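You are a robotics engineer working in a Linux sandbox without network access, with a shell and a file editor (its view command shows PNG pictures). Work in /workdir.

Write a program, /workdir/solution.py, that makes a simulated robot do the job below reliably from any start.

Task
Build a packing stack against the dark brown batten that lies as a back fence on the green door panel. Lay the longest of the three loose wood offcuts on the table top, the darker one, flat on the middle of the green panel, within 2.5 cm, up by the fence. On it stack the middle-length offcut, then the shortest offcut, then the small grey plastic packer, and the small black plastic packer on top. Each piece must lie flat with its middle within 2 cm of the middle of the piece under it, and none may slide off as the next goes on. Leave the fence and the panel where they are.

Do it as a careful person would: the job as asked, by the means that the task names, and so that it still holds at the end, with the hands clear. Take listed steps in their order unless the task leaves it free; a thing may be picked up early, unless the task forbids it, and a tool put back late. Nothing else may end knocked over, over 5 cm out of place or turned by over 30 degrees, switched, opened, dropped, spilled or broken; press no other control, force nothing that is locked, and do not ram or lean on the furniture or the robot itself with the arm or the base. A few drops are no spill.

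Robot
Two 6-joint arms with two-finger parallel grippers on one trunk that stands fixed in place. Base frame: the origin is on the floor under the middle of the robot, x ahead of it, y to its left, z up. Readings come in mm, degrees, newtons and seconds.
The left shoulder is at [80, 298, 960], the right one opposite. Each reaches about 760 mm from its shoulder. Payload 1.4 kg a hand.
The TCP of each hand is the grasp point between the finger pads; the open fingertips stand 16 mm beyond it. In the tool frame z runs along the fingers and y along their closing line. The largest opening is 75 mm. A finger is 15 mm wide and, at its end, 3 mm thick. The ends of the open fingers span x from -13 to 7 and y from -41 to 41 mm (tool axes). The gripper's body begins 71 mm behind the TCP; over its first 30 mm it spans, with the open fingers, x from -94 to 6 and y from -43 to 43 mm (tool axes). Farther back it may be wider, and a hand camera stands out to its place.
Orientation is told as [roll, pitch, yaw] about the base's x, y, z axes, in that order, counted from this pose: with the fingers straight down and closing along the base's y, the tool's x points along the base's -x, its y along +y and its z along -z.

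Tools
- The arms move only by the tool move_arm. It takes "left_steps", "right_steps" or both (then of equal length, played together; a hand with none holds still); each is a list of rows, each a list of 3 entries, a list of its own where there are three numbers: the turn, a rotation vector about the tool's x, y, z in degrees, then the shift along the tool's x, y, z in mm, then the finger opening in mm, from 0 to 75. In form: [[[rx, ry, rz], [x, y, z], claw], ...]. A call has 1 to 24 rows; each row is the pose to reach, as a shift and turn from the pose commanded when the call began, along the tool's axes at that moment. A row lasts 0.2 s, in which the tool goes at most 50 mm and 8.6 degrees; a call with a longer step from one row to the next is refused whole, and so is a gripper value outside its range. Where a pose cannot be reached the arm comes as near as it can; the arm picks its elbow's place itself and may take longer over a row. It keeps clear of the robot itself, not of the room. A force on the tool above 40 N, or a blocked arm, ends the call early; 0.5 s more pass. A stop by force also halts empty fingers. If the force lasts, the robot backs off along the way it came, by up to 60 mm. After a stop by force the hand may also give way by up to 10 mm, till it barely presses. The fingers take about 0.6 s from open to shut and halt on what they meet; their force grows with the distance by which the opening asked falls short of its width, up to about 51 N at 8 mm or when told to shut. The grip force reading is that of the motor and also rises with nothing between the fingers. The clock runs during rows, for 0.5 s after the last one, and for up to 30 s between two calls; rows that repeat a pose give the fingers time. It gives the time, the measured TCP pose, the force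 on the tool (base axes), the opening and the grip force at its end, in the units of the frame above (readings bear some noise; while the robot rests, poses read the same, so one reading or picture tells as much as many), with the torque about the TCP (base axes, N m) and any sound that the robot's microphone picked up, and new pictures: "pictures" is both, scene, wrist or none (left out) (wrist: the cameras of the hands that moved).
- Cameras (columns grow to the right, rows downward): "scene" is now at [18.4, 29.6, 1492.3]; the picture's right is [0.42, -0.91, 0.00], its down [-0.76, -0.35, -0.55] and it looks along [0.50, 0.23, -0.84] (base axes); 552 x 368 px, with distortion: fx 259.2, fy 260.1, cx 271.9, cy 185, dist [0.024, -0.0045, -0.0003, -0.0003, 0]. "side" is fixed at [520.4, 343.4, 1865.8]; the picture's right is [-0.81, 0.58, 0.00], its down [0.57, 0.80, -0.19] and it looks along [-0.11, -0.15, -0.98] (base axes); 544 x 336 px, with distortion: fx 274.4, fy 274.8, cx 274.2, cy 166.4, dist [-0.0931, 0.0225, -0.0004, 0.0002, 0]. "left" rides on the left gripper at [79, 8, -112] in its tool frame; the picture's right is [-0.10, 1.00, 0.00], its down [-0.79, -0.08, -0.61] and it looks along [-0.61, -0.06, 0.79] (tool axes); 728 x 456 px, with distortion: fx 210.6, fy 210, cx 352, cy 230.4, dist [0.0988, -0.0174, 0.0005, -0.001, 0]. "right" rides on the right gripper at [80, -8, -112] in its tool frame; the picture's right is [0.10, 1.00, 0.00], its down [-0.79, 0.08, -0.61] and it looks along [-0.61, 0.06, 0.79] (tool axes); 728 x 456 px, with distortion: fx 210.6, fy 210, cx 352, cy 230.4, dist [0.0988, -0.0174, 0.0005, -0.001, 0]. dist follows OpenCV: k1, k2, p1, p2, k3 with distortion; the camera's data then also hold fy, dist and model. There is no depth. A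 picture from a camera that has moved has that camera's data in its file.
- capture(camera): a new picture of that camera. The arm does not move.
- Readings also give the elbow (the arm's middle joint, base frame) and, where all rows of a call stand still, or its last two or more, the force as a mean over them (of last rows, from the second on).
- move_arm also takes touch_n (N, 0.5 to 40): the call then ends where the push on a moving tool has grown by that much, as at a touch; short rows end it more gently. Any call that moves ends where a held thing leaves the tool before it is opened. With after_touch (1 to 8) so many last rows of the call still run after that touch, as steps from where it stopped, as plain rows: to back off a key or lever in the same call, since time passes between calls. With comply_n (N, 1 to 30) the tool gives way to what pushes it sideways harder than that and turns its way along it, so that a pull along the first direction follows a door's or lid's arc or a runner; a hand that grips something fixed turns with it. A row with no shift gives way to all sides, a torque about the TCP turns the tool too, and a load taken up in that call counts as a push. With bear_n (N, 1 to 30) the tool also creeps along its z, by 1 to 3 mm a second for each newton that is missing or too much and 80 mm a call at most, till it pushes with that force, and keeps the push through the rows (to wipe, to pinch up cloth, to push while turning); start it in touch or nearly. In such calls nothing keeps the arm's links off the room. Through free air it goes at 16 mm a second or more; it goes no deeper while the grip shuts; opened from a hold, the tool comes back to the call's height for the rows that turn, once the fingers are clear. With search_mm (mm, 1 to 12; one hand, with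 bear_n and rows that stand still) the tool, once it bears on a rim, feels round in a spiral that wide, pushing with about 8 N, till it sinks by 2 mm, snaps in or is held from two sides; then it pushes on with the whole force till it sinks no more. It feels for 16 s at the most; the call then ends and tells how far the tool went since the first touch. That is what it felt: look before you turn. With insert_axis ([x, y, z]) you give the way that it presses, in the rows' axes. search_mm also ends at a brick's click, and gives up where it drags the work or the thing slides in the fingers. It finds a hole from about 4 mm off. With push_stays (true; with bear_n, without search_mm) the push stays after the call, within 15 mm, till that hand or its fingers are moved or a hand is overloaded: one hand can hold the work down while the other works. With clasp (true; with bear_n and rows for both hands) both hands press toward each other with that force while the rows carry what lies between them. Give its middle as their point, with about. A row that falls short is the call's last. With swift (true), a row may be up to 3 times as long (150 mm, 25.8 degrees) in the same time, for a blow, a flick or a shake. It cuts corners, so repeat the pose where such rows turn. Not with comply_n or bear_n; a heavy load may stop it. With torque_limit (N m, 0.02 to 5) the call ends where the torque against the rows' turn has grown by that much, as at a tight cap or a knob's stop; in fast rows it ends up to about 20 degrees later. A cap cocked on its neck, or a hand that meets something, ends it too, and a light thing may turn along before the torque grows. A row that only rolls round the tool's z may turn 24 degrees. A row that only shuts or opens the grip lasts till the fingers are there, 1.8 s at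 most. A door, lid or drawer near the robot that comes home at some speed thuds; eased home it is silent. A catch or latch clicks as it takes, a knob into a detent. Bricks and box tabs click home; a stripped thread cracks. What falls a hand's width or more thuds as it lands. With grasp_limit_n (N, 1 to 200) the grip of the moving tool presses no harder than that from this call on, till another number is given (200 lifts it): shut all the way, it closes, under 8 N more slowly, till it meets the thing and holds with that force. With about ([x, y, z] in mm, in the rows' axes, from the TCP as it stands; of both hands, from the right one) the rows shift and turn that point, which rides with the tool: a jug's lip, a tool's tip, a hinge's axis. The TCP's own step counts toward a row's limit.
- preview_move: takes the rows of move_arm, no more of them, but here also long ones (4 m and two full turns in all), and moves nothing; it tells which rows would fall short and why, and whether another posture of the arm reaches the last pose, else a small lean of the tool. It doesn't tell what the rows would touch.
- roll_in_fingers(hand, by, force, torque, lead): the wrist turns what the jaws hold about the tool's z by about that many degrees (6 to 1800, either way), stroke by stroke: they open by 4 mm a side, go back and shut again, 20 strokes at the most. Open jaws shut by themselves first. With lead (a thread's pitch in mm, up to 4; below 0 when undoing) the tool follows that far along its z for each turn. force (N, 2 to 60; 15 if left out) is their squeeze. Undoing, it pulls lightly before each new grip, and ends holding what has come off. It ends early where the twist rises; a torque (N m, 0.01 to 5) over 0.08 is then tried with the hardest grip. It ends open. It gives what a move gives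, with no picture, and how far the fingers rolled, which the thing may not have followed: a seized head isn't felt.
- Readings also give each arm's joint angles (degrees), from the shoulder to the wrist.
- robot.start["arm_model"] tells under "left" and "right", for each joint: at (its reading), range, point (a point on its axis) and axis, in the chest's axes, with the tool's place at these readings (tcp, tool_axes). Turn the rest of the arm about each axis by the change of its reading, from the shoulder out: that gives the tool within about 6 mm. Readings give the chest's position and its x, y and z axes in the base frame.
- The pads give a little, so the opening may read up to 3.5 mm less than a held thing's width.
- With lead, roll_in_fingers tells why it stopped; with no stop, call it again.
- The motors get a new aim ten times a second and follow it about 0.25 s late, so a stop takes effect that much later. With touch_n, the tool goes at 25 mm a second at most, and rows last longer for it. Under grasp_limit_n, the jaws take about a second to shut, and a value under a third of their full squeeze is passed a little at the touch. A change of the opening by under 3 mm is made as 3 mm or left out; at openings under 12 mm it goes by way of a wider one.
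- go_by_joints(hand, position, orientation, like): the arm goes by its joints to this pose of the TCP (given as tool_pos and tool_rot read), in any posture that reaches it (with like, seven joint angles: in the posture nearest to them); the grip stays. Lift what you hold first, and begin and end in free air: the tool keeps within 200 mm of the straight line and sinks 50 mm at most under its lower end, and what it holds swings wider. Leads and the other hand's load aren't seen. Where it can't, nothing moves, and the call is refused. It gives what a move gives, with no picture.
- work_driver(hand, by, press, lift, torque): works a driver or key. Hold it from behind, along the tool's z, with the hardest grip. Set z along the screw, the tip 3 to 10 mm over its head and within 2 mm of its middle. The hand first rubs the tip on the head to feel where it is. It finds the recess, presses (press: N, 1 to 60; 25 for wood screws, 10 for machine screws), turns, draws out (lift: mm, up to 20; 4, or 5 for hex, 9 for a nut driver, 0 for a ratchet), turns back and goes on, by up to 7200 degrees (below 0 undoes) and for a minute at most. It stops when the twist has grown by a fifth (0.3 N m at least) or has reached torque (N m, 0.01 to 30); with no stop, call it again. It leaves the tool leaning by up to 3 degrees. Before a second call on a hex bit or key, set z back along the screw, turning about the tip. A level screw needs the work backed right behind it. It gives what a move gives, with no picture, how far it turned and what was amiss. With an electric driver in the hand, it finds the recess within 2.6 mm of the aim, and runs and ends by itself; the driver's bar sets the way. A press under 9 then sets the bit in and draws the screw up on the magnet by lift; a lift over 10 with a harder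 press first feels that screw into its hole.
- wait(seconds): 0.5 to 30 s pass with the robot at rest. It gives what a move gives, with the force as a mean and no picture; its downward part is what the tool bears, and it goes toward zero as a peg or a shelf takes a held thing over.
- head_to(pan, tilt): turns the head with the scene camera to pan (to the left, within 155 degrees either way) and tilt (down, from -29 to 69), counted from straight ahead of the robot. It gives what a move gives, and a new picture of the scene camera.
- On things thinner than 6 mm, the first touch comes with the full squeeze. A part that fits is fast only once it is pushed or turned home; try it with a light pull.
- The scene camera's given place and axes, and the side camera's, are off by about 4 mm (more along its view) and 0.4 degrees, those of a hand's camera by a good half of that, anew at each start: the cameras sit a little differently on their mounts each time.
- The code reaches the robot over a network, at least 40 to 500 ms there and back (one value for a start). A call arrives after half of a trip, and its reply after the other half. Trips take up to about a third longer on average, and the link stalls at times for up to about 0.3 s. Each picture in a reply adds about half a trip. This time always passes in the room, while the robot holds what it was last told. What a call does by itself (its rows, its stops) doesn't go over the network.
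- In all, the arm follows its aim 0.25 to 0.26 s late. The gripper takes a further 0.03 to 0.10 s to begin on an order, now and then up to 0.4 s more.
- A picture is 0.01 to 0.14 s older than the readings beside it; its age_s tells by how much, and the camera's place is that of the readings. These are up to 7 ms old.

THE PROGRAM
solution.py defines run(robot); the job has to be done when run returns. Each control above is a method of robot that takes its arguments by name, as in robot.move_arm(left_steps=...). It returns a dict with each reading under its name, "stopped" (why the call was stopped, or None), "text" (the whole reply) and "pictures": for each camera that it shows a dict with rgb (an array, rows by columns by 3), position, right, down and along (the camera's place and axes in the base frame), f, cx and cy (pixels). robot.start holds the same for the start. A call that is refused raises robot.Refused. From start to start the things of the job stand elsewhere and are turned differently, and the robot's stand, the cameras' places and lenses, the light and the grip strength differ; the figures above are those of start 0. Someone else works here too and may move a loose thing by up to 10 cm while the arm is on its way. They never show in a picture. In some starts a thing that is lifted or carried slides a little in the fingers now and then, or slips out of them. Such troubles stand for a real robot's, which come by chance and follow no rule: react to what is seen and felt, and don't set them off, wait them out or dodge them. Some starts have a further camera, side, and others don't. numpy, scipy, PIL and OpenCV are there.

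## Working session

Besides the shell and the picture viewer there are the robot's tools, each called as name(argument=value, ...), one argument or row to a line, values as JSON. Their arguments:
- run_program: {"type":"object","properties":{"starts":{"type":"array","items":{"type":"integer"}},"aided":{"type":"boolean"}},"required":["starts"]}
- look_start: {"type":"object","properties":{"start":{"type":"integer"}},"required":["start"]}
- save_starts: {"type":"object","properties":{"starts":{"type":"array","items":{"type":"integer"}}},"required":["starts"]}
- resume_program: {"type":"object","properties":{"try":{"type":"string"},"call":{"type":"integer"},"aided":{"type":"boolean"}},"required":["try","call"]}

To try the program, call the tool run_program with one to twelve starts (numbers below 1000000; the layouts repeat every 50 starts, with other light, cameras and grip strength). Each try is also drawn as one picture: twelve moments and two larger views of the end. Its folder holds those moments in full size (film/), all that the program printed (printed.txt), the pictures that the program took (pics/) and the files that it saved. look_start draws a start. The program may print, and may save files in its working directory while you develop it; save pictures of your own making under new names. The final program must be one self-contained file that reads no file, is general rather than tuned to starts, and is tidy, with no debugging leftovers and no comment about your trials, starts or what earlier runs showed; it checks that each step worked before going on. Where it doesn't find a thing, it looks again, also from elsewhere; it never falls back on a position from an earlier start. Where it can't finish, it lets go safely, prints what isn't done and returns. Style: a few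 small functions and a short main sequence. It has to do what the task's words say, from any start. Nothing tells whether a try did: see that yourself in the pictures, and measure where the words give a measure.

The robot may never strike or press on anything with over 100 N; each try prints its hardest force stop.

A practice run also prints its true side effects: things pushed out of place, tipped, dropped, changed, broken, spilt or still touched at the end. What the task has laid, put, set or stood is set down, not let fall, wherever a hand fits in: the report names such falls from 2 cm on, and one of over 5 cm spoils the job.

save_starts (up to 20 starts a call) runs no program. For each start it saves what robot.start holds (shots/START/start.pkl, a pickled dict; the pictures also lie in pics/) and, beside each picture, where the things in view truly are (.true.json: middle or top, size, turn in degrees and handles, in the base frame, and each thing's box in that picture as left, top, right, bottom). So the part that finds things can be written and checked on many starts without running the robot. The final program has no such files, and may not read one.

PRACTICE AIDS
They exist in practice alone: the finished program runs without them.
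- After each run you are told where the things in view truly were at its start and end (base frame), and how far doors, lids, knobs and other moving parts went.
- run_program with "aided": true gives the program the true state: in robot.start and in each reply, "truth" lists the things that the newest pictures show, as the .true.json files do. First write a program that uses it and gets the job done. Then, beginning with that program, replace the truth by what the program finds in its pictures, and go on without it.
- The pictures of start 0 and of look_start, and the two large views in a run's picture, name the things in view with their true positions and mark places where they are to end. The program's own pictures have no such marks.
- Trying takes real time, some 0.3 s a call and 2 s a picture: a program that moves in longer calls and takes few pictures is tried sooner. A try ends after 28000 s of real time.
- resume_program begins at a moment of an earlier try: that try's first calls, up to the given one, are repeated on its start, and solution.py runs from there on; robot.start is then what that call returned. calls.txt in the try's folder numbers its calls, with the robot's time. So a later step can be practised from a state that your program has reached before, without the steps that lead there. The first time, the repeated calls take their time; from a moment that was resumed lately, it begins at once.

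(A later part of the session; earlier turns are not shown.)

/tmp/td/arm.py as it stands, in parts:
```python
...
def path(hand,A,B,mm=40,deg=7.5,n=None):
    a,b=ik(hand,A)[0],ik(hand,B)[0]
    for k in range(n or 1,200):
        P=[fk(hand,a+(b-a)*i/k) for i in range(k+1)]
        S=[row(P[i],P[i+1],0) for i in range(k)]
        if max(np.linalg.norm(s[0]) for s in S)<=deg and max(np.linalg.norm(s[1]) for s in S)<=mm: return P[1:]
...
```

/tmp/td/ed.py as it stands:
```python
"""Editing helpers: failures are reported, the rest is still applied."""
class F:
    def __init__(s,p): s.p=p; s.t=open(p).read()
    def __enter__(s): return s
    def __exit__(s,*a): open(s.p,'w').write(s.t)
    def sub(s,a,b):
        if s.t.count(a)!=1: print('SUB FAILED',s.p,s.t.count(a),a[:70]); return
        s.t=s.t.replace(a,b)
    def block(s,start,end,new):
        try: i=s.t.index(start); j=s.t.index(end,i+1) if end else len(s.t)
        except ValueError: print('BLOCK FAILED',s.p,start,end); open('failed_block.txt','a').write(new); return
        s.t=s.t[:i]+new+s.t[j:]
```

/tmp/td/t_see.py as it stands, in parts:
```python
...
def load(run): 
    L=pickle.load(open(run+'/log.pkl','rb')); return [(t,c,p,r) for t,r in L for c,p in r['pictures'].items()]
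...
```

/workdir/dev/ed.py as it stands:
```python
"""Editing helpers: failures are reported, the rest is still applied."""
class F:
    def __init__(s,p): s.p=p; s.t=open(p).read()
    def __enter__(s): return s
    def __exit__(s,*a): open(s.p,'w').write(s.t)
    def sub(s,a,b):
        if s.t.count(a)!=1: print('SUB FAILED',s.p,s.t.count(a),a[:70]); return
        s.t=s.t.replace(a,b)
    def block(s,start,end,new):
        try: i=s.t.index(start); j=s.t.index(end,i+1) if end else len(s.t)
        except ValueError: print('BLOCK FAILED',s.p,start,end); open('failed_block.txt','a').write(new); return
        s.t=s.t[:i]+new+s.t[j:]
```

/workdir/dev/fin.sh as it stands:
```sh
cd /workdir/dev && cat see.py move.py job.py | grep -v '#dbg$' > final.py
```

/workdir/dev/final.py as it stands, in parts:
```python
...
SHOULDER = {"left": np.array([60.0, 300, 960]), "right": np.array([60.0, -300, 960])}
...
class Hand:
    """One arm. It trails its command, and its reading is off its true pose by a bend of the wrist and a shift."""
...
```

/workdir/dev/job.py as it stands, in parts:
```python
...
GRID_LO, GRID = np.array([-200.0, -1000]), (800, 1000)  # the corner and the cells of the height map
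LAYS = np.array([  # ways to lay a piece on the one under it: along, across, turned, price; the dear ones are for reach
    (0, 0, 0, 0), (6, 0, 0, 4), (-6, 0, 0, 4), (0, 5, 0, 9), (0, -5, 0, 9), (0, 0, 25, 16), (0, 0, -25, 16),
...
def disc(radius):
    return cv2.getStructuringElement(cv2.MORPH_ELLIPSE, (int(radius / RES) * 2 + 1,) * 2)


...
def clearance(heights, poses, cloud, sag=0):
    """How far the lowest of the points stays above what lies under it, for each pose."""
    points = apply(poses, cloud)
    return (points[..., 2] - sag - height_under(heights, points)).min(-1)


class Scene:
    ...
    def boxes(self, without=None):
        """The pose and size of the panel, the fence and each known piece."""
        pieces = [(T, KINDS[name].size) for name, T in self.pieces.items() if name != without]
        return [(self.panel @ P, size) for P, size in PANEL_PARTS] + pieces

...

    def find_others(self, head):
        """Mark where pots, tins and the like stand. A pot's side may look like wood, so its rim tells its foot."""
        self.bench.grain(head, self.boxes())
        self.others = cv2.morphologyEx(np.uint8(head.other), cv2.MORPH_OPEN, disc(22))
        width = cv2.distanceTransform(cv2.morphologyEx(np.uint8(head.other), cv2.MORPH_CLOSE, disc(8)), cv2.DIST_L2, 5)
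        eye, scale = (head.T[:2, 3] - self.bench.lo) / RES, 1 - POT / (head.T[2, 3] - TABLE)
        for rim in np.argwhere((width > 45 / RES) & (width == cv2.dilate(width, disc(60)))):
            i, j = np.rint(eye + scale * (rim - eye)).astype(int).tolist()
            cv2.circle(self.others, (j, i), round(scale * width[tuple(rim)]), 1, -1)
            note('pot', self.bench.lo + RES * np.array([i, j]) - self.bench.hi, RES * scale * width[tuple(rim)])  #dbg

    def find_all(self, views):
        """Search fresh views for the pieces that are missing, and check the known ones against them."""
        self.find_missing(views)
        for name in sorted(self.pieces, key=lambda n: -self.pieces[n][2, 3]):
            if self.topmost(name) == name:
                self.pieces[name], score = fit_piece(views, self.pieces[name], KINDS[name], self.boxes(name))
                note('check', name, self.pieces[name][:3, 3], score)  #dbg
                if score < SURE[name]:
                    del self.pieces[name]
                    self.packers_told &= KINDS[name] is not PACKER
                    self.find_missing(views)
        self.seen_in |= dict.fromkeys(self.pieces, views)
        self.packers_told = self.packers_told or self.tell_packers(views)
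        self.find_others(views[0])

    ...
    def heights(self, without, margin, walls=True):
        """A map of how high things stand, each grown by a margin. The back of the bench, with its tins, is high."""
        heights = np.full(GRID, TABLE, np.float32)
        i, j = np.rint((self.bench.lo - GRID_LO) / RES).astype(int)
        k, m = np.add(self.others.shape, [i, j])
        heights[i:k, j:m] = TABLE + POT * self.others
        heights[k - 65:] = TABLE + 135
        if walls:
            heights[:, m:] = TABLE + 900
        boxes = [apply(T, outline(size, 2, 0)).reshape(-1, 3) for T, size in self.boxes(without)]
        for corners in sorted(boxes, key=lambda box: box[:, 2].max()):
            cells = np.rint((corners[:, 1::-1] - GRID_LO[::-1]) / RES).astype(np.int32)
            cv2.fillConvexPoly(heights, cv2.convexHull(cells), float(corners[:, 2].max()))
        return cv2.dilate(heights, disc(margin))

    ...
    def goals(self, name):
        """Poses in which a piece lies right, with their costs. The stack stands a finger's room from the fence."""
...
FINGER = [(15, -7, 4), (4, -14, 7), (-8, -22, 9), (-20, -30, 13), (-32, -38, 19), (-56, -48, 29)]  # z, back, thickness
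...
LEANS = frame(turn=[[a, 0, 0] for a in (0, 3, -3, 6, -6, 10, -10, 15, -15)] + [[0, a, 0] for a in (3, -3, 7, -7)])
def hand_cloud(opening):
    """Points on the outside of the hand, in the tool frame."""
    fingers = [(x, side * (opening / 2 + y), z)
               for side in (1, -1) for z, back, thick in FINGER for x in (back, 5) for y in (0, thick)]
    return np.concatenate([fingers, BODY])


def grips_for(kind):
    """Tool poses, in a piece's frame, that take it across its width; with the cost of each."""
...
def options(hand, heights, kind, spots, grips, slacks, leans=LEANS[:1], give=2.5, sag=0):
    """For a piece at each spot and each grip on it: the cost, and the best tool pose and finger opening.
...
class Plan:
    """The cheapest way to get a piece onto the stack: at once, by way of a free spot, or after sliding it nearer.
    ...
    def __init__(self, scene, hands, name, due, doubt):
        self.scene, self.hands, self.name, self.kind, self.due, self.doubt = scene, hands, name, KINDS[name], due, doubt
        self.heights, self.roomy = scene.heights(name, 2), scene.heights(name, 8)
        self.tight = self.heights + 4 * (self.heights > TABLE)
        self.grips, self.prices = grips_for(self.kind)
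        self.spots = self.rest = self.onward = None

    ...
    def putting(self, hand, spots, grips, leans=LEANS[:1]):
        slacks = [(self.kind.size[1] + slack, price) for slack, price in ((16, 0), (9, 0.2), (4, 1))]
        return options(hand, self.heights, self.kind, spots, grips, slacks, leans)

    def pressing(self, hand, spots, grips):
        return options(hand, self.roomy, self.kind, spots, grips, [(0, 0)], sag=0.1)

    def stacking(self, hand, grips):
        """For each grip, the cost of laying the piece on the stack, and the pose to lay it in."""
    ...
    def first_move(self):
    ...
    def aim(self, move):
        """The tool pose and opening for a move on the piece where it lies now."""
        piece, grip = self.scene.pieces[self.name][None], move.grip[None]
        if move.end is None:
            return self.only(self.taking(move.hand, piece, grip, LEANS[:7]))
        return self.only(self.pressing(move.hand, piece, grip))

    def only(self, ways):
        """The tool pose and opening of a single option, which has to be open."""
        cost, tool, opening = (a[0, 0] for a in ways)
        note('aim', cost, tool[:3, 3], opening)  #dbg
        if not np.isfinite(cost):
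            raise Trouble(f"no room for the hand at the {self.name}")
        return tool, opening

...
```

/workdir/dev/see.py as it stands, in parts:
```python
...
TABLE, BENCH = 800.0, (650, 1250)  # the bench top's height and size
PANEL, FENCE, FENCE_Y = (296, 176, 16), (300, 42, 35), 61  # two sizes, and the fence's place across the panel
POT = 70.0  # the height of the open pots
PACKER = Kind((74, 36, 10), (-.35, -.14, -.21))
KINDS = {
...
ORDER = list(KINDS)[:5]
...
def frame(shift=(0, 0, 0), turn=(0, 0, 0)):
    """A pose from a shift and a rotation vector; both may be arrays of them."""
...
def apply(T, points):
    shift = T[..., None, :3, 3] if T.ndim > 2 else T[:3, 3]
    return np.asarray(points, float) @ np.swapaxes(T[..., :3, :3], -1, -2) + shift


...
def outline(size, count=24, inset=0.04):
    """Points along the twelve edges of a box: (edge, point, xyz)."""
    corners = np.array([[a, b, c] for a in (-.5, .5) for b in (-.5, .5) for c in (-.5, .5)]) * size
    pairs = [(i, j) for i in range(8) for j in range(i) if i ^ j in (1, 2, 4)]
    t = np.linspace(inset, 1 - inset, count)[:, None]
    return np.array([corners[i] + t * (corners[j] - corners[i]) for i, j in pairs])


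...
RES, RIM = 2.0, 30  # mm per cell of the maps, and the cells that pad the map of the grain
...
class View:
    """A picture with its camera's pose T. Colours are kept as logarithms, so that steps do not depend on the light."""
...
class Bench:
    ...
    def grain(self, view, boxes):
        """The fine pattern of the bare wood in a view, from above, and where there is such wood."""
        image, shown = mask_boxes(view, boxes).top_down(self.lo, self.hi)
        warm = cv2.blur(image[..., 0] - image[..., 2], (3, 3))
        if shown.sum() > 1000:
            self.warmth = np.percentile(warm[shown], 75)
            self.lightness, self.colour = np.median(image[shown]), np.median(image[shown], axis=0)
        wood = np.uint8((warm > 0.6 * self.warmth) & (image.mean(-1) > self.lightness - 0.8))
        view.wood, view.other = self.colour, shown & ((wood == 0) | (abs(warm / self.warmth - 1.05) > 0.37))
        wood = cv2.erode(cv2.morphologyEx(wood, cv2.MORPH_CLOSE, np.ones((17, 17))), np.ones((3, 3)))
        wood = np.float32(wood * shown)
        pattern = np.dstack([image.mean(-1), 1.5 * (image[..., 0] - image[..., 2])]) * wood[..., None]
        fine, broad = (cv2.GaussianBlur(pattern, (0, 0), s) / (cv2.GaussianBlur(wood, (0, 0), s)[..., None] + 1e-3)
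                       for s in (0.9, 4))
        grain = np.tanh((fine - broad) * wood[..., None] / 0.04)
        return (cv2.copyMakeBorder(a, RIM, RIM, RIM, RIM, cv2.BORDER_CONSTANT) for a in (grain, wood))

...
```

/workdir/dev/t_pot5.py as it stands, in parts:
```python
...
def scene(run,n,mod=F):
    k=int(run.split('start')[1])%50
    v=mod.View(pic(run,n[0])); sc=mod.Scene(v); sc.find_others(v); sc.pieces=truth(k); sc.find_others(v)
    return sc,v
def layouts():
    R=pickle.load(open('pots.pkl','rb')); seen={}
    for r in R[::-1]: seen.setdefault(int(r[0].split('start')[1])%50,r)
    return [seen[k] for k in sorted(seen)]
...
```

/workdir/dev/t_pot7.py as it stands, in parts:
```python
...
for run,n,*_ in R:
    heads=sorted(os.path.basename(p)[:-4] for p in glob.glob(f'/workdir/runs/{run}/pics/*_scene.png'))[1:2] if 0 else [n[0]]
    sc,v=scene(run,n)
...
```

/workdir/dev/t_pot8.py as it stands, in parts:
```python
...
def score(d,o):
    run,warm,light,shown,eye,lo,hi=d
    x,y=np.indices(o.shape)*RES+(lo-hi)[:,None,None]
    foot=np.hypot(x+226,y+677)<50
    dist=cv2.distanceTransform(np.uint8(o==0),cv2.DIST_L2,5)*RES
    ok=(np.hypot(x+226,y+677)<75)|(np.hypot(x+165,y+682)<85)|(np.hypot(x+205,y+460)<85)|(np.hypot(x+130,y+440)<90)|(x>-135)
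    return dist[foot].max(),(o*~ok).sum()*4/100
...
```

View /workdir/v/a.png

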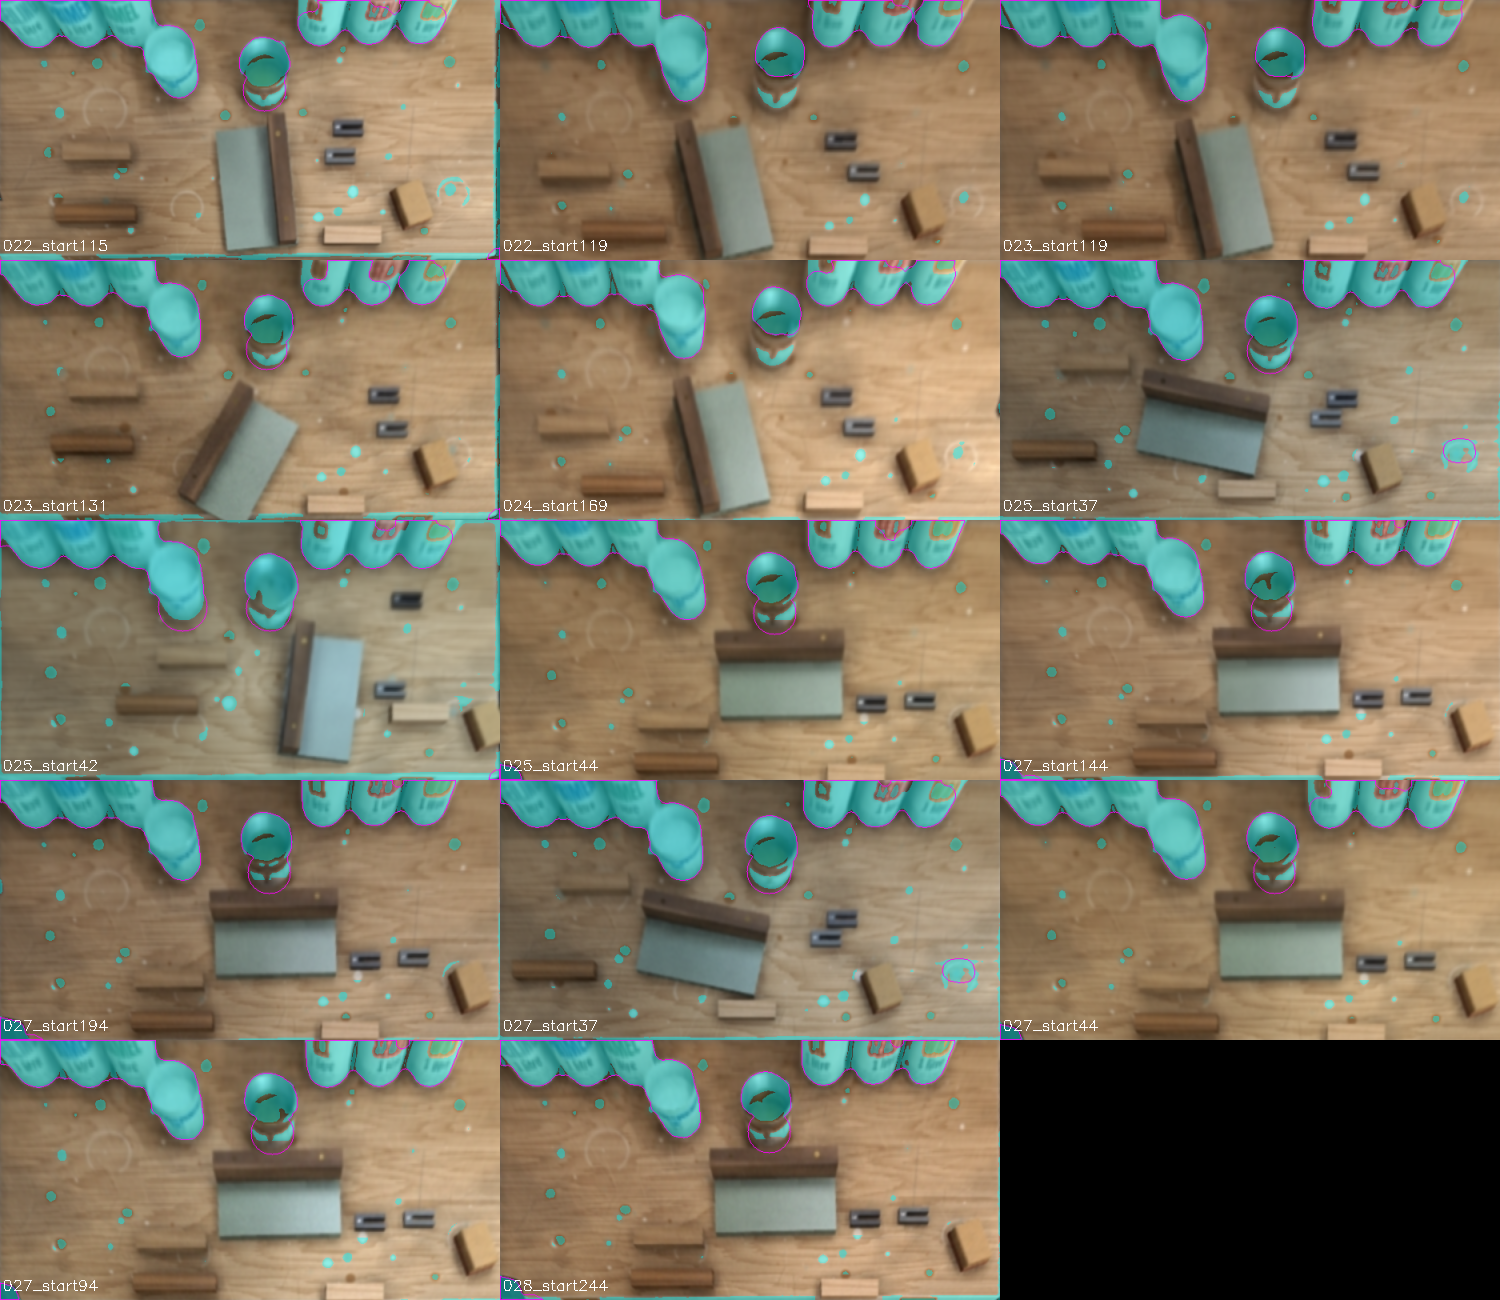

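```bash
cd /workdir/dev; export OMP_NUM_THREADS=1 OPENBLAS_NUM_THREADS=1; cat > e.py <<'E'
from ed import F
with F('job.py') as s:
    s.block('    def find_others(self, head):','    def find_all(','''    def find_others(self, head):
        """Mark where pots, tins and the like stand. A pot's side may look like wood, so its rim tells its foot."""
        self.bench.grain(head, self.boxes())
        patches = cv2.morphologyEx(np.uint8(head.other), cv2.MORPH_CLOSE, disc(12))
        self.others = cv2.morphologyEx(patches, cv2.MORPH_OPEN, disc(32))
        radius = cv2.distanceTransform(patches, cv2.DIST_L2, 5)
        rims = (radius > 48 / RES) & (radius == cv2.dilate(radius, np.ones((61, 61))))
        eye, scale = (head.T[:2, 3] - self.bench.lo) / RES, 1 - POT / (head.T[2, 3] - TABLE)
        for rim in np.argwhere(rims[:10 - BACK_ROW]):
            i, j = np.rint(eye + scale * (rim - eye)).astype(int).tolist()
            cv2.circle(self.others, (j, i), round(scale * radius[tuple(rim)]), 1, -1)

''')
    s.sub('heights[k - 65:]','heights[k - BACK_ROW:]')
    s.sub('''LAYS = np.array([''','''POT, BACK_ROW = 70.0, 65  # the height of the open pots, and the cells of the bench's back that hold tins
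LAYS = np.array([''')
with F('see.py') as s:
    s.sub('''POT = 70.0  # the height of the open pots
''','')
    s.sub('(abs(warm / self.warmth - 1.05) > 0.37)','(warm > 1.3 * self.warmth)')
E
python3 e.py; sh fin.sh; cp bak_028/final.py old.py
cat > t_pot10.py <<'E'
from t_pot5 import *
from t_pot8 import score
np.set_printoptions(precision=0,suppress=True)
S=[]
for run,n,*_ in pickle.load(open('pots.pkl','rb')):
    sc,v=scene(run,n)
    S.append(score((run,0,0,0,0,sc.bench.lo,sc.bench.hi),sc.others))
    if S[-1][0]>10 or S[-1][1]>3: print(run,np.array(S[-1]))
S=np.array(S); print(np.percentile(S,[50,90,100],axis=0))
E
time python3 t_pot10.py
cat > t_pot11.py <<'E'
import old,sys
from t_pot5 import *
np.set_printoptions(precision=0,suppress=True)
def hands(mod):
    H=[]
    for side in SHOULDER:
        h=mod.Hand.__new__(mod.Hand); h.side=side; h.bend=np.zeros(3); h.shift=np.zeros(3); H.append(h)
    return H
def dense(opening):
    f=[(x,side*(opening/2+y),z) for side in(1,-1) for z,b,t in FINGER for x in np.linspace(b,5,4) for y in (0,t)]
    return np.concatenate([f]+[(outline(size,12,0)+m).reshape(-1,3) for size,m in [((116,100,40),(-44,0,-86)),((50,56,50),(80,0,-118)),((110,110,130),(-44,0,-200))]])
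def gap(sc,tools,opening):
    p=apply(np.array(tools),dense(opening)).reshape(-1,3); out=[]
    for c,r,h in (((-226,-677),54,66),((-212,-460),58,74)):
        a=norm(p[:,:2]-sc.bench.hi-c,axis=1)-r; b=p[:,2]-800-h
        out.append(np.where((a<0)&(b<0),np.maximum(a,b),np.hypot(a.clip(0),b.clip(0))).min())
    return min(out)
def chain(mod,run,n):
    sc,v=scene(run,n,mod); H=hands(mod); res=[]
    for name in ORDER:
        steps=''; least=999
        far=sc.pieces[name][0,3]>sc.bench.hi[0]-420
        for _ in range(4 if far else 0):
            p=mod.Plan(sc,H,name,True,0)
            try: m=p.first_move()
            except mod.Trouble as e: steps+='!'+str(e); break
            if not np.isfinite(m.cost): steps+='INF'; break
            tool,op=p.aim(m)
            if m.end is None:
                steps+='T%s%.0f'%(m.hand.side[0],m.cost); least=min(least,gap(sc,[tool],op)); break
            way=(m.end-sc.pieces[name])[:3,3]
            least=min(least,gap(sc,[frame(way*t)@tool for t in np.linspace(0,1,8)],0))
            steps+='S%s%.0f '%(m.hand.side[0],m.cost); sc.pieces[name]=m.end
        if least<45 or 'INF' in steps or '!' in steps: res.append('%s %s gap %.0f'%(name[:5],steps,least))
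        sc.pieces[name]=sc.goals(name)[0][0]
    return res
if __name__=='__main__':
    L=layouts()
    for k in map(int,sys.argv[1:]):
        run,n,*_=L[k]
        a,b=chain(old,run,n),chain(F,run,n)
        if a or b: print(k,'old',a,'\n   new',b,flush=True)
E
time python3 t_pot11.py 41 45 11 48 24 1
```

```text
022_start115 [12.  0.]
025_start44 [10. 17.]
027_start144 [ 2. 27.]
027_start194 [ 2. 36.]
027_start44 [ 9. 17.]
027_start94 [ 6. 16.]
028_start244 [ 2. 33.]
[[ 2.  0.]
 [ 7.  0.]
 [12. 36.]]
41 old ['black Sr9 Tl2 gap 3'] 
   new ['black Sr10 Tl2 gap 27']
45 old ['black Sr9 Tr2 gap 11'] 
   new ['black Sr9 Tr2 gap 11']
11 old ['black Sr6 Tr0 gap 18'] 
   new ['black Sr6 Tr0 gap 18']
48 old ['middl Sl5 Tl0 gap 30', 'black Sr7 Tr1 gap 27'] 
   new ['middl Sl5 Tl0 gap 30', 'black Sr7 Tr1 gap 27']
24 old ['black Sr6 Tr1 gap 43'] 
   new ['black Sr6 Tr1 gap 43']
real	0m28.071s
user	0m26.747s
sys	0m2.079s

real	0m23.898s
user	0m22.838s
sys	0m1.176s
```

```bash
cd /workdir/dev; export OMP_NUM_THREADS=1 OPENBLAS_NUM_THREADS=1; cat > e.py <<'E'
from ed import F
with F('job.py') as s:
    s.sub('''        return options(hand, self.roomy, self.kind, spots, grips, [(0, 0)], sag=0.1)
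''','''        costs, tools, openings = options(hand, self.roomy, self.kind, spots, grips, [(0, 0)], sag=0.1)
        return costs + 5 * (clearance(self.tall, tools, hand_cloud(0), 25) < 0), tools, openings
''')
    s.sub('''        self.grips, self.prices = grips_for(self.kind)
''','''        wide = scene.heights(name, 28)
        self.tall = wide * (wide >= TABLE + POT)  # what a sliding hand had better give a wide berth
        self.grips, self.prices = grips_for(self.kind)
''')
E
python3 e.py; sh fin.sh; time python3 t_pot11.py $(seq 0 49)
```

```text
0 old ['black Sr11 Tl4 gap 34'] 
   new ['black Sr11 Tl4 gap 34']
2 old ['middl Tl1 gap 25'] 
   new ['middl Tl1 gap 25']
7 old ['middl Tl1 gap 41'] 
   new ['middl Tl1 gap 41']
11 old ['black Sr6 Tr0 gap 18'] 
   new []
23 old ['middl Tl1 gap 35'] 
   new ['middl Tl1 gap 35']
24 old ['black Sr6 Tr1 gap 43'] 
   new ['black Sr6 Tr1 gap 43']
29 old ['middl Sl6 Tl0 gap 39'] 
   new ['middl Sl6 Tl0 gap 39']
33 old ['black Sr7 Tl1 gap 27'] 
   new []
34 old ['middl Tl0 gap 18'] 
   new ['middl Tl0 gap 18']
38 old ['middl Tl2 gap 19'] 
   new ['middl Tl2 gap 19']
41 old ['black Sr9 Tl2 gap 3'] 
   new ['black Sr10 Tl2 gap 27']
42 old ['middl Tl4 gap 30'] 
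   new ['middl Tl4 gap 30']
45 old ['black Sr9 Tr2 gap 11'] 
   new []
48 old ['middl Sl5 Tl0 gap 30', 'black Sr7 Tr1 gap 27'] 
   new ['black Sr7 Tr1 gap 27']
49 old ['black Sr7 Tl1 gap 36'] 
   new ['black Sr8 Tl1 gap 44']
real	3m12.085s
user	3m3.790s
sys	0m9.214s
```

```bash
cd /workdir/dev; export OMP_NUM_THREADS=1 OPENBLAS_NUM_THREADS=1; cat > t_pot12.py <<'E'
from t_pot11 import *
from t_pot8 import score
def stackcost(mod,run,n):
    sc,v=scene(run,n,mod); H=hands(mod); out=[]; g=[]
    for name in ORDER:
        p=mod.Plan(sc,H,name,True,0)
        c=np.array([p.stacking(h,p.grips)[0]+p.prices for h in H]); out.append(c.min())
        hi,gi=np.unravel_index(c.argmin(),c.shape)
        goal=p.stacking(H[hi],p.grips[gi][None])[1][0]
        tool,op=p.only(p.putting(H[hi],goal[None],p.grips[gi][None],LEANS)); g.append(gap(sc,[tool],op))
        sc.pieces[name]=sc.goals(name)[0][0]
    return np.array(out),min(g)
for run,n,*_ in layouts():
    (a,ga),(b,gb)=stackcost(old,run,n),stackcost(F,run,n)
    if abs(a-b).max()>0.05 or gb<40: print(run,a,b,round(ga),round(gb))
print('later surveys')
N=0
for run,n,*_ in pickle.load(open('pots.pkl','rb')):
    sc,v=scene(run,n)
    for p in sorted(glob.glob(f'/workdir/runs/{run}/pics/*_scene.png'))[2:]:
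        w=View(pic(run,os.path.basename(p)[:-4])); sc.find_others(w); N+=1
        s=score((run,0,0,0,0,sc.bench.lo,sc.bench.hi),sc.others)
        if s[0]>14 or s[1]>8: print(run,os.path.basename(p),np.array(s))
print(N)
E
time python3 t_pot12.py
```

```text
later surveys
025_start41 267_scene.png [17.  0.]
025_start44 283_scene.png [15. 22.]
027_start144 259_scene.png [ 4. 63.]
027_start194 264_scene.png [ 6. 15.]
027_start44 257_scene.png [13. 27.]
027_start94 120_scene.png [ 4. 27.]
027_start94 297_scene.png [ 6. 15.]
028_start244 188_scene.png [ 2. 58.]
153
real	2m41.206s
user	2m35.691s
sys	0m7.184s
```

```bash
cd /workdir/dev; sh fin.sh; awk 'length>120' final.py; python3 -m pyflakes final.py 2>&1 | head; grep -n "dbg\|note(" final.py; diff old.py final.py; cp final.py ../solution.py; md5sum ../solution.py
```

```text
python3.13: No module named pyflakes
301a302
>         view.wood, view.other = self.colour, shown & ((wood == 0) | (warm > 1.3 * self.warmth))
304d304
<         view.wood, view.other = self.colour, shown & (wood == 0)
586a587
> POT, BACK_ROW = 70.0, 65  # the height of the open pots, and the cells of the bench's back that hold tins
604a606,609
> def disc(radius):
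>     return cv2.getStructuringElement(cv2.MORPH_ELLIPSE, (int(radius / RES) * 2 + 1,) * 2)
> 
> 
643c648
<         """Mark where pots, tins and the like hide the bench."""
---
>         """Mark where pots, tins and the like stand. A pot's side may look like wood, so its rim tells its foot."""
645c650,657
<         self.others = cv2.morphologyEx(np.uint8(head.other), cv2.MORPH_OPEN, np.ones((20, 20)))
---
>         patches = cv2.morphologyEx(np.uint8(head.other), cv2.MORPH_CLOSE, disc(12))
>         self.others = cv2.morphologyEx(patches, cv2.MORPH_OPEN, disc(32))
>         radius = cv2.distanceTransform(patches, cv2.DIST_L2, 5)
>         rims = (radius > 48 / RES) & (radius == cv2.dilate(radius, np.ones((61, 61))))
>         eye, scale = (head.T[:2, 3] - self.bench.lo) / RES, 1 - POT / (head.T[2, 3] - TABLE)
>         for rim in np.argwhere(rims[:10 - BACK_ROW]):
>             i, j = np.rint(eye + scale * (rim - eye)).astype(int).tolist()
>             cv2.circle(self.others, (j, i), round(scale * radius[tuple(rim)]), 1, -1)
750,751c762,763
<         heights[i:k, j:m] = TABLE + 70.0 * self.others
<         heights[k - 65:] = TABLE + 135
---
>         heights[i:k, j:m] = TABLE + POT * self.others
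>         heights[k - BACK_ROW:] = TABLE + 135
758c770
<         return cv2.dilate(heights, cv2.getStructuringElement(cv2.MORPH_ELLIPSE, (int(margin / RES) * 2 + 1,) * 2))
---
>         return cv2.dilate(heights, disc(margin))
874a887,888
>         wide = scene.heights(name, 28)
>         self.tall = wide * (wide >= TABLE + POT)  # what a sliding hand had better give a wide berth
887c901,902
<         return options(hand, self.roomy, self.kind, spots, grips, [(0, 0)], sag=0.1)
---
>         costs, tools, openings = options(hand, self.roomy, self.kind, spots, grips, [(0, 0)], sag=0.1)
>         return costs + 5 * (clearance(self.tall, tools, hand_cloud(0), 25) < 0), tools, openings
12bd409347d848628413db53c4443818  ../solution.py
```

run_program(
  starts=[141,191,145,161,148,183,89,93,96,97,99,294],
)

```text
start 141: the program ran to its end; ended at 676 s after 292 calls; force stops 0; side effects: none; picture: runs/030_start141/film.png
truly, at the start (base frame, mm): oak offcut middle [341.0, 398.0, 809.0], turned -90.0 degrees; small door middle [467.0, 160.0, 808.0], turned -3.0 degrees; plywood offcut middle [555.0, 363.0, 809.0], turned -90.0 degrees; pine offcut middle [349.0, -195.0, 809.0], turned -90.0 degrees; packer middle [425.0, -86.0, 805.0], turned -90.0 degrees; packer middle [682.0, -167.0, 805.0], turned -90.0 degrees; first old screw head middle [370.0, 225.0, 851.0], turned to 0.0 degrees (shut 0.0, open 360.0); old batten middle [470.0, 221.0, 833.0], turned -3.0 degrees; sanding block middle [400.0, -344.0, 815.0], turned -160.0 degrees; paint pot middle [730.0, 170.0, 833.0], turned -90.0 degrees
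truly, at the end (base frame, mm): oak offcut middle [468.0, 162.0, 825.0], turned 178.0 degrees; small door middle [467.0, 160.0, 808.0], turned -3.0 degrees; plywood offcut middle [469.0, 163.0, 844.0], turned -2.0 degrees; pine offcut middle [470.0, 168.0, 863.0], turned -4.0 degrees; packer middle [472.0, 169.0, 878.0], turned -3.0 degrees; packer middle [473.0, 169.0, 888.0], turned -3.0 degrees; old batten middle [470.0, 221.0, 833.0], turned -3.0 degrees; sanding block middle [400.0, -344.0, 815.0], turned -160.0 degrees
truly, parts that move: first old screw head turns from 0 (shut) to 360 (open) degrees: 0 at the start, 0 to 0 on the way, -0 at the end; second old screw head turns from 0 (shut) to 360 (open) degrees: 0 at the start, 0 to 0 on the way, -0 at the end
the long offcut is not seen where it should be
the left arm: stopped in row 4 (left hand): the held thing left the tool; the commanded pose is now the measured one
The stack is built.

start 191: the program ran to its end; ended at 493 s after 231 calls; force stops 0; side effects: none; picture: runs/030_start191/film.png
truly, at the start (base frame, mm): oak offcut middle [341.0, 398.0, 809.0], turned -90.0 degrees; small door middle [467.0, 160.0, 808.0], turned -3.0 degrees; plywood offcut middle [555.0, 363.0, 809.0], turned -90.0 degrees; pine offcut middle [349.0, -195.0, 809.0], turned -90.0 degrees; packer middle [425.0, -86.0, 805.0], turned -90.0 degrees; packer middle [682.0, -167.0, 805.0], turned -90.0 degrees; first old screw head middle [370.0, 225.0, 851.0], turned to 0.0 degrees (shut 0.0, open 360.0); old batten middle [470.0, 221.0, 833.0], turned -3.0 degrees; sanding block middle [400.0, -344.0, 815.0], turned -160.0 degrees; pot of worktop oil middle [700.0, -50.0, 833.0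], turned -90.0 degrees
truly, at the end (base frame, mm): oak offcut middle [466.0, 161.0, 825.0], turned 177.0 degrees; small door middle [467.0, 160.0, 808.0], turned -3.0 degrees; plywood offcut middle [464.0, 161.0, 844.0], turned -3.0 degrees; pine offcut middle [464.0, 163.0, 863.0], turned -3.0 degrees; packer middle [464.0, 164.0, 878.0], turned -3.0 degrees; packer middle [462.0, 167.0, 888.0], turned -3.0 degrees; sanding block middle [400.0, -344.0, 815.0], turned -160.0 degrees; old batten middle [470.0, 221.0, 833.0], turned -3.0 degrees
truly, parts that move: first old screw head turns from 0 (shut) to 360 (open) degrees: 0 at the start, 0 to 0 on the way, 0 at the end; second old screw head turns from 0 (shut) to 360 (open) degrees: 0 at the start, 0 to 0 on the way, 0 at the end
the grey packer is not seen where it should be
The stack is built.

start 145: the program ran to its end; ended at 559 s after 256 calls; force stops 0; side effects: none; picture: runs/030_start145/film.png
truly, at the start (base frame, mm): oak offcut middle [478.0, 397.0, 809.0], turned -90.0 degrees; small door middle [500.0, 98.0, 808.0], turned 32.0 degrees; plywood offcut middle [638.0, 385.0, 809.0], turned -90.0 degrees; pine offcut middle [457.0, -217.0, 809.0], turned -90.0 degrees; packer middle [576.0, -218.0, 805.0], turned -90.0 degrees; packer middle [752.0, -187.0, 805.0], turned -90.0 degrees; first old screw head middle [383.0, 97.0, 851.0], turned to 0.0 degrees (shut 0.0, open 360.0); old batten middle [468.0, 150.0, 833.0], turned 32.0 degrees; sanding block middle [450.0, -386.0, 815.0], turned -160.0 degrees
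truly, at the end (base frame, mm): oak offcut middle [500.0, 101.0, 825.0], turned -149.0 degrees; small door middle [500.0, 98.0, 808.0], turned 32.0 degrees; plywood offcut middle [498.0, 100.0, 844.0], turned -148.0 degrees; pine offcut middle [498.0, 101.0, 863.0], turned -148.0 degrees; packer middle [500.0, 100.0, 878.0], turned -150.0 degrees; packer middle [500.0, 98.0, 888.0], turned -150.0 degrees
truly, parts that move: first old screw head turns from 0 (shut) to 360 (open) degrees: 0 at the start, 0 to 0 on the way, -0 at the end; second old screw head turns from 0 (shut) to 360 (open) degrees: 0 at the start, 0 to 0 on the way, -0 at the end
the black packer is not seen where it should be
The stack is built.

start 161: the program ran to its end; ended at 405 s after 198 calls; force stops 0; side effects: none; picture: runs/030_start161/film.png
truly, at the start (base frame, mm): oak offcut middle [274.0, 290.0, 809.0], turned -90.0 degrees; small door middle [424.0, -1.0, 808.0], turned -89.0 degrees; plywood offcut middle [429.0, 390.0, 809.0], turned -90.0 degrees; pine offcut middle [361.0, -276.0, 809.0], turned -90.0 degrees; packer middle [471.0, -295.0, 805.0], turned -90.0 degrees; packer middle [652.0, -181.0, 805.0], turned -90.0 degrees; first old screw head middle [483.0, 100.0, 851.0], turned to 0.0 degrees (shut 0.0, open 360.0); second old screw head middle [487.0, -100.0, 851.0], turned to 0.0 degrees (shut 0.0, open 360.0); old batten middle [485.0, 0.0, 833.0], turned -89.0 degrees; sanding block middle [350.0, -475.0, 815.0], turned -160.0 degrees; pot of worktop oil middle [650.0, -50.0, 833.0], turned -90.0 degrees; paint pot middle [680.0, 170.0, 833.0], turned -90.0 degrees
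truly, at the end (base frame, mm): oak offcut middle [426.0, -3.0, 825.0], turned -89.0 degrees; small door middle [424.0, -1.0, 808.0], turned -89.0 degrees; plywood offcut middle [425.0, -2.0, 844.0], turned 91.0 degrees; pine offcut middle [423.0, -3.0, 863.0], turned -89.0 degrees; packer middle [423.0, -4.0, 878.0], turned -89.0 degrees; packer middle [422.0, -4.0, 888.0], turned -89.0 degrees; sanding block middle [350.0, -475.0, 815.0], turned -160.0 degrees
truly, parts that move: first old screw head turns from 0 (shut) to 360 (open) degrees: 0 at the start, 0 to 0 on the way, 0 at the end; second old screw head turns from 0 (shut) to 360 (open) degrees: 0 at the start, 0 to 0 on the way, 0 at the end
The stack is built.

start 148: the program ran to its end; ended at 473 s after 219 calls; force stops 0; side effects: none; picture: runs/030_start148/film.png
truly, at the start (base frame, mm): oak offcut middle [501.0, 364.0, 809.0], turned -90.0 degrees; small door middle [449.0, 32.0, 808.0], turned 7.0 degrees; plywood offcut middle [634.0, 329.0, 809.0], turned -90.0 degrees; pine offcut middle [298.0, -227.0, 809.0], turned -90.0 degrees; packer middle [401.0, -254.0, 805.0], turned -90.0 degrees; packer middle [677.0, -181.0, 805.0], turned -90.0 degrees; first old screw head middle [343.0, 81.0, 851.0], turned to 0.0 degrees (shut 0.0, open 360.0); old batten middle [442.0, 92.0, 833.0], turned 7.0 degrees; sanding block middle [400.0, -412.0, 815.0], turned -160.0 degrees; pot of worktop oil middle [700.0, -50.0, 833.0], turned -90.0 degrees
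truly, at the end (base frame, mm): oak offcut middle [447.0, 35.0, 825.0], turned -174.0 degrees; small door middle [449.0, 32.0, 808.0], turned 7.0 degrees; plywood offcut middle [448.0, 36.0, 844.0], turned -174.0 degrees; pine offcut middle [449.0, 38.0, 863.0], turned -173.0 degrees; packer middle [452.0, 38.0, 878.0], turned 8.0 degrees; packer middle [455.0, 38.0, 888.0], turned -173.0 degrees; sanding block middle [400.0, -412.0, 815.0], turned -160.0 degrees
truly, parts that move: first old screw head turns from 0 (shut) to 360 (open) degrees: 0 at the start, 0 to 0 on the way, -0 at the end; second old screw head turns from 0 (shut) to 360 (open) degrees: 0 at the start, 0 to 0 on the way, -0 at the end
The stack is built.

start 183: the program ran to its end; ended at 456 s after 223 calls; force stops 0; side effects: none; picture: runs/030_start183/film.png
truly, at the start (base frame, mm): oak offcut middle [510.0, 401.0, 809.0], turned -90.0 degrees; small door middle [470.0, 134.0, 808.0], turned 177.0 degrees; plywood offcut middle [586.0, 370.0, 809.0], turned -90.0 degrees; pine offcut middle [438.0, -138.0, 809.0], turned -90.0 degrees; packer middle [538.0, -168.0, 805.0], turned -90.0 degrees; packer middle [606.0, -69.0, 805.0], turned -90.0 degrees; second old screw head middle [367.0, 78.0, 851.0], turned to 0.0 degrees (shut 0.0, open 360.0); old batten middle [467.0, 73.0, 833.0], turned 177.0 degrees; sanding block middle [400.0, -355.0, 815.0], turned -160.0 degrees; paint pot middle [730.0, 170.0, 833.0], turned -90.0 degrees
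truly, at the end (base frame, mm): oak offcut middle [469.0, 131.0, 825.0], turned 177.0 degrees; small door middle [470.0, 134.0, 808.0], turned 177.0 degrees; plywood offcut middle [471.0, 131.0, 844.0], turned -3.0 degrees; pine offcut middle [472.0, 130.0, 863.0], turned -3.0 degrees; packer middle [473.0, 131.0, 878.0], turned 177.0 degrees; packer middle [471.0, 132.0, 888.0], turned 177.0 degrees; sanding block middle [400.0, -355.0, 815.0], turned -160.0 degrees
truly, parts that move: second old screw head turns from 0 (shut) to 360 (open) degrees: 0 at the start, 0 to 0 on the way, 0 at the end; first old screw head turns from 0 (shut) to 360 (open) degrees: 0 at the start, 0 to 0 on the way, 0 at the end
the fingers missed the short offcut
The stack is built.

start 89: the program ran to its end; ended at 394 s after 196 calls; force stops 0; side effects: none; picture: runs/030_start89/film.png
truly, at the start (base frame, mm): oak offcut middle [371.0, 234.0, 809.0], turned -90.0 degrees; small door middle [437.0, -57.0, 808.0], turned 170.0 degrees; plywood offcut middle [448.0, 157.0, 809.0], turned -90.0 degrees; pine offcut middle [366.0, -414.0, 809.0], turned -90.0 degrees; packer middle [459.0, -322.0, 805.0], turned -90.0 degrees; packer middle [674.0, -268.0, 805.0], turned -90.0 degrees; second old screw head middle [328.0, -100.0, 851.0], turned to 0.0 degrees (shut 0.0, open 360.0); old batten middle [426.0, -117.0, 833.0], turned 170.0 degrees; sanding block middle [400.0, -572.0, 815.0], turned -160.0 degrees
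truly, at the end (base frame, mm): oak offcut middle [437.0, -60.0, 825.0], turned -10.0 degrees; small door middle [437.0, -57.0, 808.0], turned 170.0 degrees; plywood offcut middle [435.0, -60.0, 844.0], turned -10.0 degrees; pine offcut middle [434.0, -59.0, 863.0], turned -11.0 degrees; packer middle [436.0, -60.0, 878.0], turned 170.0 degrees; packer middle [435.0, -63.0, 888.0], turned -10.0 degrees
truly, parts that move: second old screw head turns from 0 (shut) to 360 (open) degrees: 0 at the start, 0 to 0 on the way, 0 at the end; first old screw head turns from 0 (shut) to 360 (open) degrees: 0 at the start, 0 to 0 on the way, 0 at the end
The stack is built.

start 93: the program ran to its end; ended at 498 s after 250 calls; force stops 0; side effects: none; picture: runs/030_start93/film.png
truly, at the start (base frame, mm): oak offcut middle [307.0, 311.0, 809.0], turned -90.0 degrees; small door middle [486.0, 77.0, 808.0], turned 88.0 degrees; plywood offcut middle [535.0, 365.0, 809.0], turned -90.0 degrees; pine offcut middle [408.0, -203.0, 809.0], turned -90.0 degrees; packer middle [603.0, -170.0, 805.0], turned -90.0 degrees; packer middle [589.0, -264.0, 805.0], turned -90.0 degrees; second old screw head middle [428.0, 178.0, 851.0], turned to 0.0 degrees (shut 0.0, open 360.0); old batten middle [425.0, 78.0, 833.0], turned 88.0 degrees; sanding block middle [400.0, -354.0, 815.0], turned -160.0 degrees; pot of worktop oil middle [700.0, -50.0, 833.0], turned -90.0 degrees
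truly, at the end (base frame, mm): oak offcut middle [484.0, 73.0, 825.0], turned 89.0 degrees; small door middle [486.0, 77.0, 808.0], turned 88.0 degrees; plywood offcut middle [484.0, 75.0, 844.0], turned 89.0 degrees; pine offcut middle [480.0, 75.0, 863.0], turned -92.0 degrees; packer middle [478.0, 77.0, 878.0], turned -92.0 degrees; packer middle [476.0, 80.0, 888.0], turned -91.0 degrees; second old screw head middle [428.0, 178.0, 851.0], turned to -0.0 degrees (shut 0.0, open 360.0); sanding block middle [400.0, -354.0, 815.0], turned -160.0 degrees
truly, parts that move: second old screw head turns from 0 (shut) to 360 (open) degrees: 0 at the start, 0 to 0 on the way, -0 at the end; first old screw head turns from 0 (shut) to 360 (open) degrees: 0 at the start, 0 to 0 on the way, -0 at the end
the right arm: stopped in row 5 (right hand): the held thing left the tool; the commanded pose is now the measured one
The stack is built.

start 96: the program ran to its end; ended at 459 s after 205 calls; force stops 0; side effects: none; picture: runs/030_start96/film.png
truly, at the start (base frame, mm): oak offcut middle [310.0, 315.0, 809.0], turned -90.0 degrees; small door middle [386.0, 11.0, 808.0], turned 95.0 degrees; plywood offcut middle [446.0, 325.0, 809.0], turned -90.0 degrees; pine offcut middle [325.0, -276.0, 809.0], turned -90.0 degrees; packer middle [484.0, -253.0, 805.0], turned -90.0 degrees; packer middle [616.0, -161.0, 805.0], turned -90.0 degrees; first old screw head middle [335.0, -95.0, 851.0], turned to 0.0 degrees (shut 0.0, open 360.0); second old screw head middle [316.0, 105.0, 851.0], turned to 0.0 degrees (shut 0.0, open 360.0); old batten middle [325.0, 5.0, 833.0], turned 95.0 degrees; sanding block middle [400.0, -429.0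, 815.0], turned -160.0 degrees; pot of worktop oil middle [700.0, 0.0, 833.0], turned -90.0 degrees
truly, at the end (base frame, mm): oak offcut middle [382.0, 11.0, 825.0], turned 96.0 degrees; small door middle [386.0, 11.0, 808.0], turned 95.0 degrees; plywood offcut middle [382.0, 11.0, 844.0], turned 96.0 degrees; pine offcut middle [382.0, 12.0, 863.0], turned -84.0 degrees; packer middle [381.0, 11.0, 878.0], turned -84.0 degrees; packer middle [381.0, 11.0, 888.0], turned 96.0 degrees; sanding block middle [400.0, -429.0, 815.0], turned -160.0 degrees
truly, parts that move: first old screw head turns from 0 (shut) to 360 (open) degrees: 0 at the start, 0 to 0 on the way, -0 at the end; second old screw head turns from 0 (shut) to 360 (open) degrees: 0 at the start, 0 to 0 on the way, -0 at the end
The stack is built.

start 97: the program ran to its end; ended at 626 s after 279 calls; force stops 0; side effects: none; picture: runs/030_start97/film.png
truly, at the start (base frame, mm): oak offcut middle [370.0, 470.0, 809.0], turned -90.0 degrees; small door middle [392.0, 129.0, 808.0], turned 178.0 degrees; plywood offcut middle [572.0, 448.0, 809.0], turned -90.0 degrees; pine offcut middle [406.0, -146.0, 809.0], turned -90.0 degrees; packer middle [486.0, -182.0, 805.0], turned -90.0 degrees; packer middle [642.0, -166.0, 805.0], turned -90.0 degrees; second old screw head middle [290.0, 72.0, 851.0], turned to 0.0 degrees (shut 0.0, open 360.0); old batten middle [390.0, 68.0, 833.0], turned 178.0 degrees; sanding block middle [400.0, -330.0, 815.0], turned -160.0 degrees
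truly, at the end (base frame, mm): oak offcut middle [390.0, 126.0, 825.0], turned 178.0 degrees; small door middle [392.0, 129.0, 808.0], turned 178.0 degrees; plywood offcut middle [390.0, 126.0, 844.0], turned -2.0 degrees; pine offcut middle [391.0, 128.0, 863.0], turned -2.0 degrees; packer middle [393.0, 127.0, 878.0], turned 178.0 degrees; packer middle [393.0, 126.0, 888.0], turned 178.0 degrees; sanding block middle [400.0, -330.0, 815.0], turned -160.0 degrees
truly, parts that move: second old screw head turns from 0 (shut) to 360 (open) degrees: 0 at the start, 0 to 0 on the way, -0 at the end; first old screw head turns from 0 (shut) to 360 (open) degrees: 0 at the start, 0 to 0 on the way, -0 at the end
the short offcut slipped out
the left arm: stopped in row 1 (left hand): the held thing left the tool; the commanded pose is now the measured one
the right arm: stopped in row 1 (right hand): the held thing left the tool; the commanded pose is now the measured one
The stack is built.

start 99: the program ran to its end; ended at 435 s after 203 calls; force stops 0; side effects: none; picture: runs/030_start99/film.png
truly, at the start (base frame, mm): oak offcut middle [454.0, 422.0, 809.0], turned -90.0 degrees; small door middle [409.0, 119.0, 808.0], turned -34.0 degrees; plywood offcut middle [609.0, 459.0, 809.0], turned -90.0 degrees; pine offcut middle [368.0, -170.0, 809.0], turned -90.0 degrees; packer middle [447.0, -155.0, 805.0], turned -90.0 degrees; packer middle [608.0, -138.0, 805.0], turned -90.0 degrees; first old screw head middle [360.0, 225.0, 851.0], turned to -0.0 degrees (shut 0.0, open 360.0); old batten middle [443.0, 169.0, 833.0], turned -34.0 degrees; sanding block middle [400.0, -333.0, 815.0], turned -160.0 degrees
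truly, at the end (base frame, mm): oak offcut middle [407.0, 124.0, 825.0], turned 146.0 degrees; small door middle [409.0, 119.0, 808.0], turned -34.0 degrees; plywood offcut middle [404.0, 126.0, 844.0], turned -34.0 degrees; pine offcut middle [408.0, 125.0, 863.0], turned -34.0 degrees; packer middle [409.0, 124.0, 878.0], turned -34.0 degrees; packer middle [410.0, 124.0, 888.0], turned -35.0 degrees; sanding block middle [400.0, -333.0, 815.0], turned -160.0 degrees; old batten middle [443.0, 169.0, 833.0], turned -34.0 degrees
truly, parts that move: first old screw head turns from 0 (shut) to 360 (open) degrees: -0 at the start, -0 to -0 on the way, -0 at the end; second old screw head turns from 0 (shut) to 360 (open) degrees: -0 at the start, -0 to -0 on the way, -0 at the end
The stack is built.

start 294: the program ran to its end; ended at 560 s after 257 calls; force stops 0; side effects: none; picture: runs/030_start294/film.png
truly, at the start (base frame, mm): oak offcut middle [421.0, 287.0, 809.0], turned -90.0 degrees; small door middle [622.0, 33.0, 808.0], turned -89.0 degrees; plywood offcut middle [522.0, 295.0, 809.0], turned -90.0 degrees; pine offcut middle [395.0, -149.0, 809.0], turned -90.0 degrees; packer middle [579.0, -310.0, 805.0], turned -90.0 degrees; packer middle [572.0, -190.0, 805.0], turned -90.0 degrees
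truly, at the end (base frame, mm): oak offcut middle [622.0, 31.0, 825.0], turned -89.0 degrees; small door middle [622.0, 33.0, 808.0], turned -89.0 degrees; plywood offcut middle [619.0, 31.0, 844.0], turned -89.0 degrees; pine offcut middle [612.0, 33.0, 863.0], turned -90.0 degrees; packer middle [611.0, 31.0, 878.0], turned -89.0 degrees; packer middle [610.0, 32.0, 888.0], turned -89.0 degrees
truly, parts that move: second old screw head turns from 0 (shut) to 360 (open) degrees: 0 at the start, 0 to 0 on the way, -0 at the end; first old screw head turns from 0 (shut) to 360 (open) degrees: -0 at the start, -0 to -0 on the way, -0 at the end
the short offcut is not seen where it should be
The stack is built.
```

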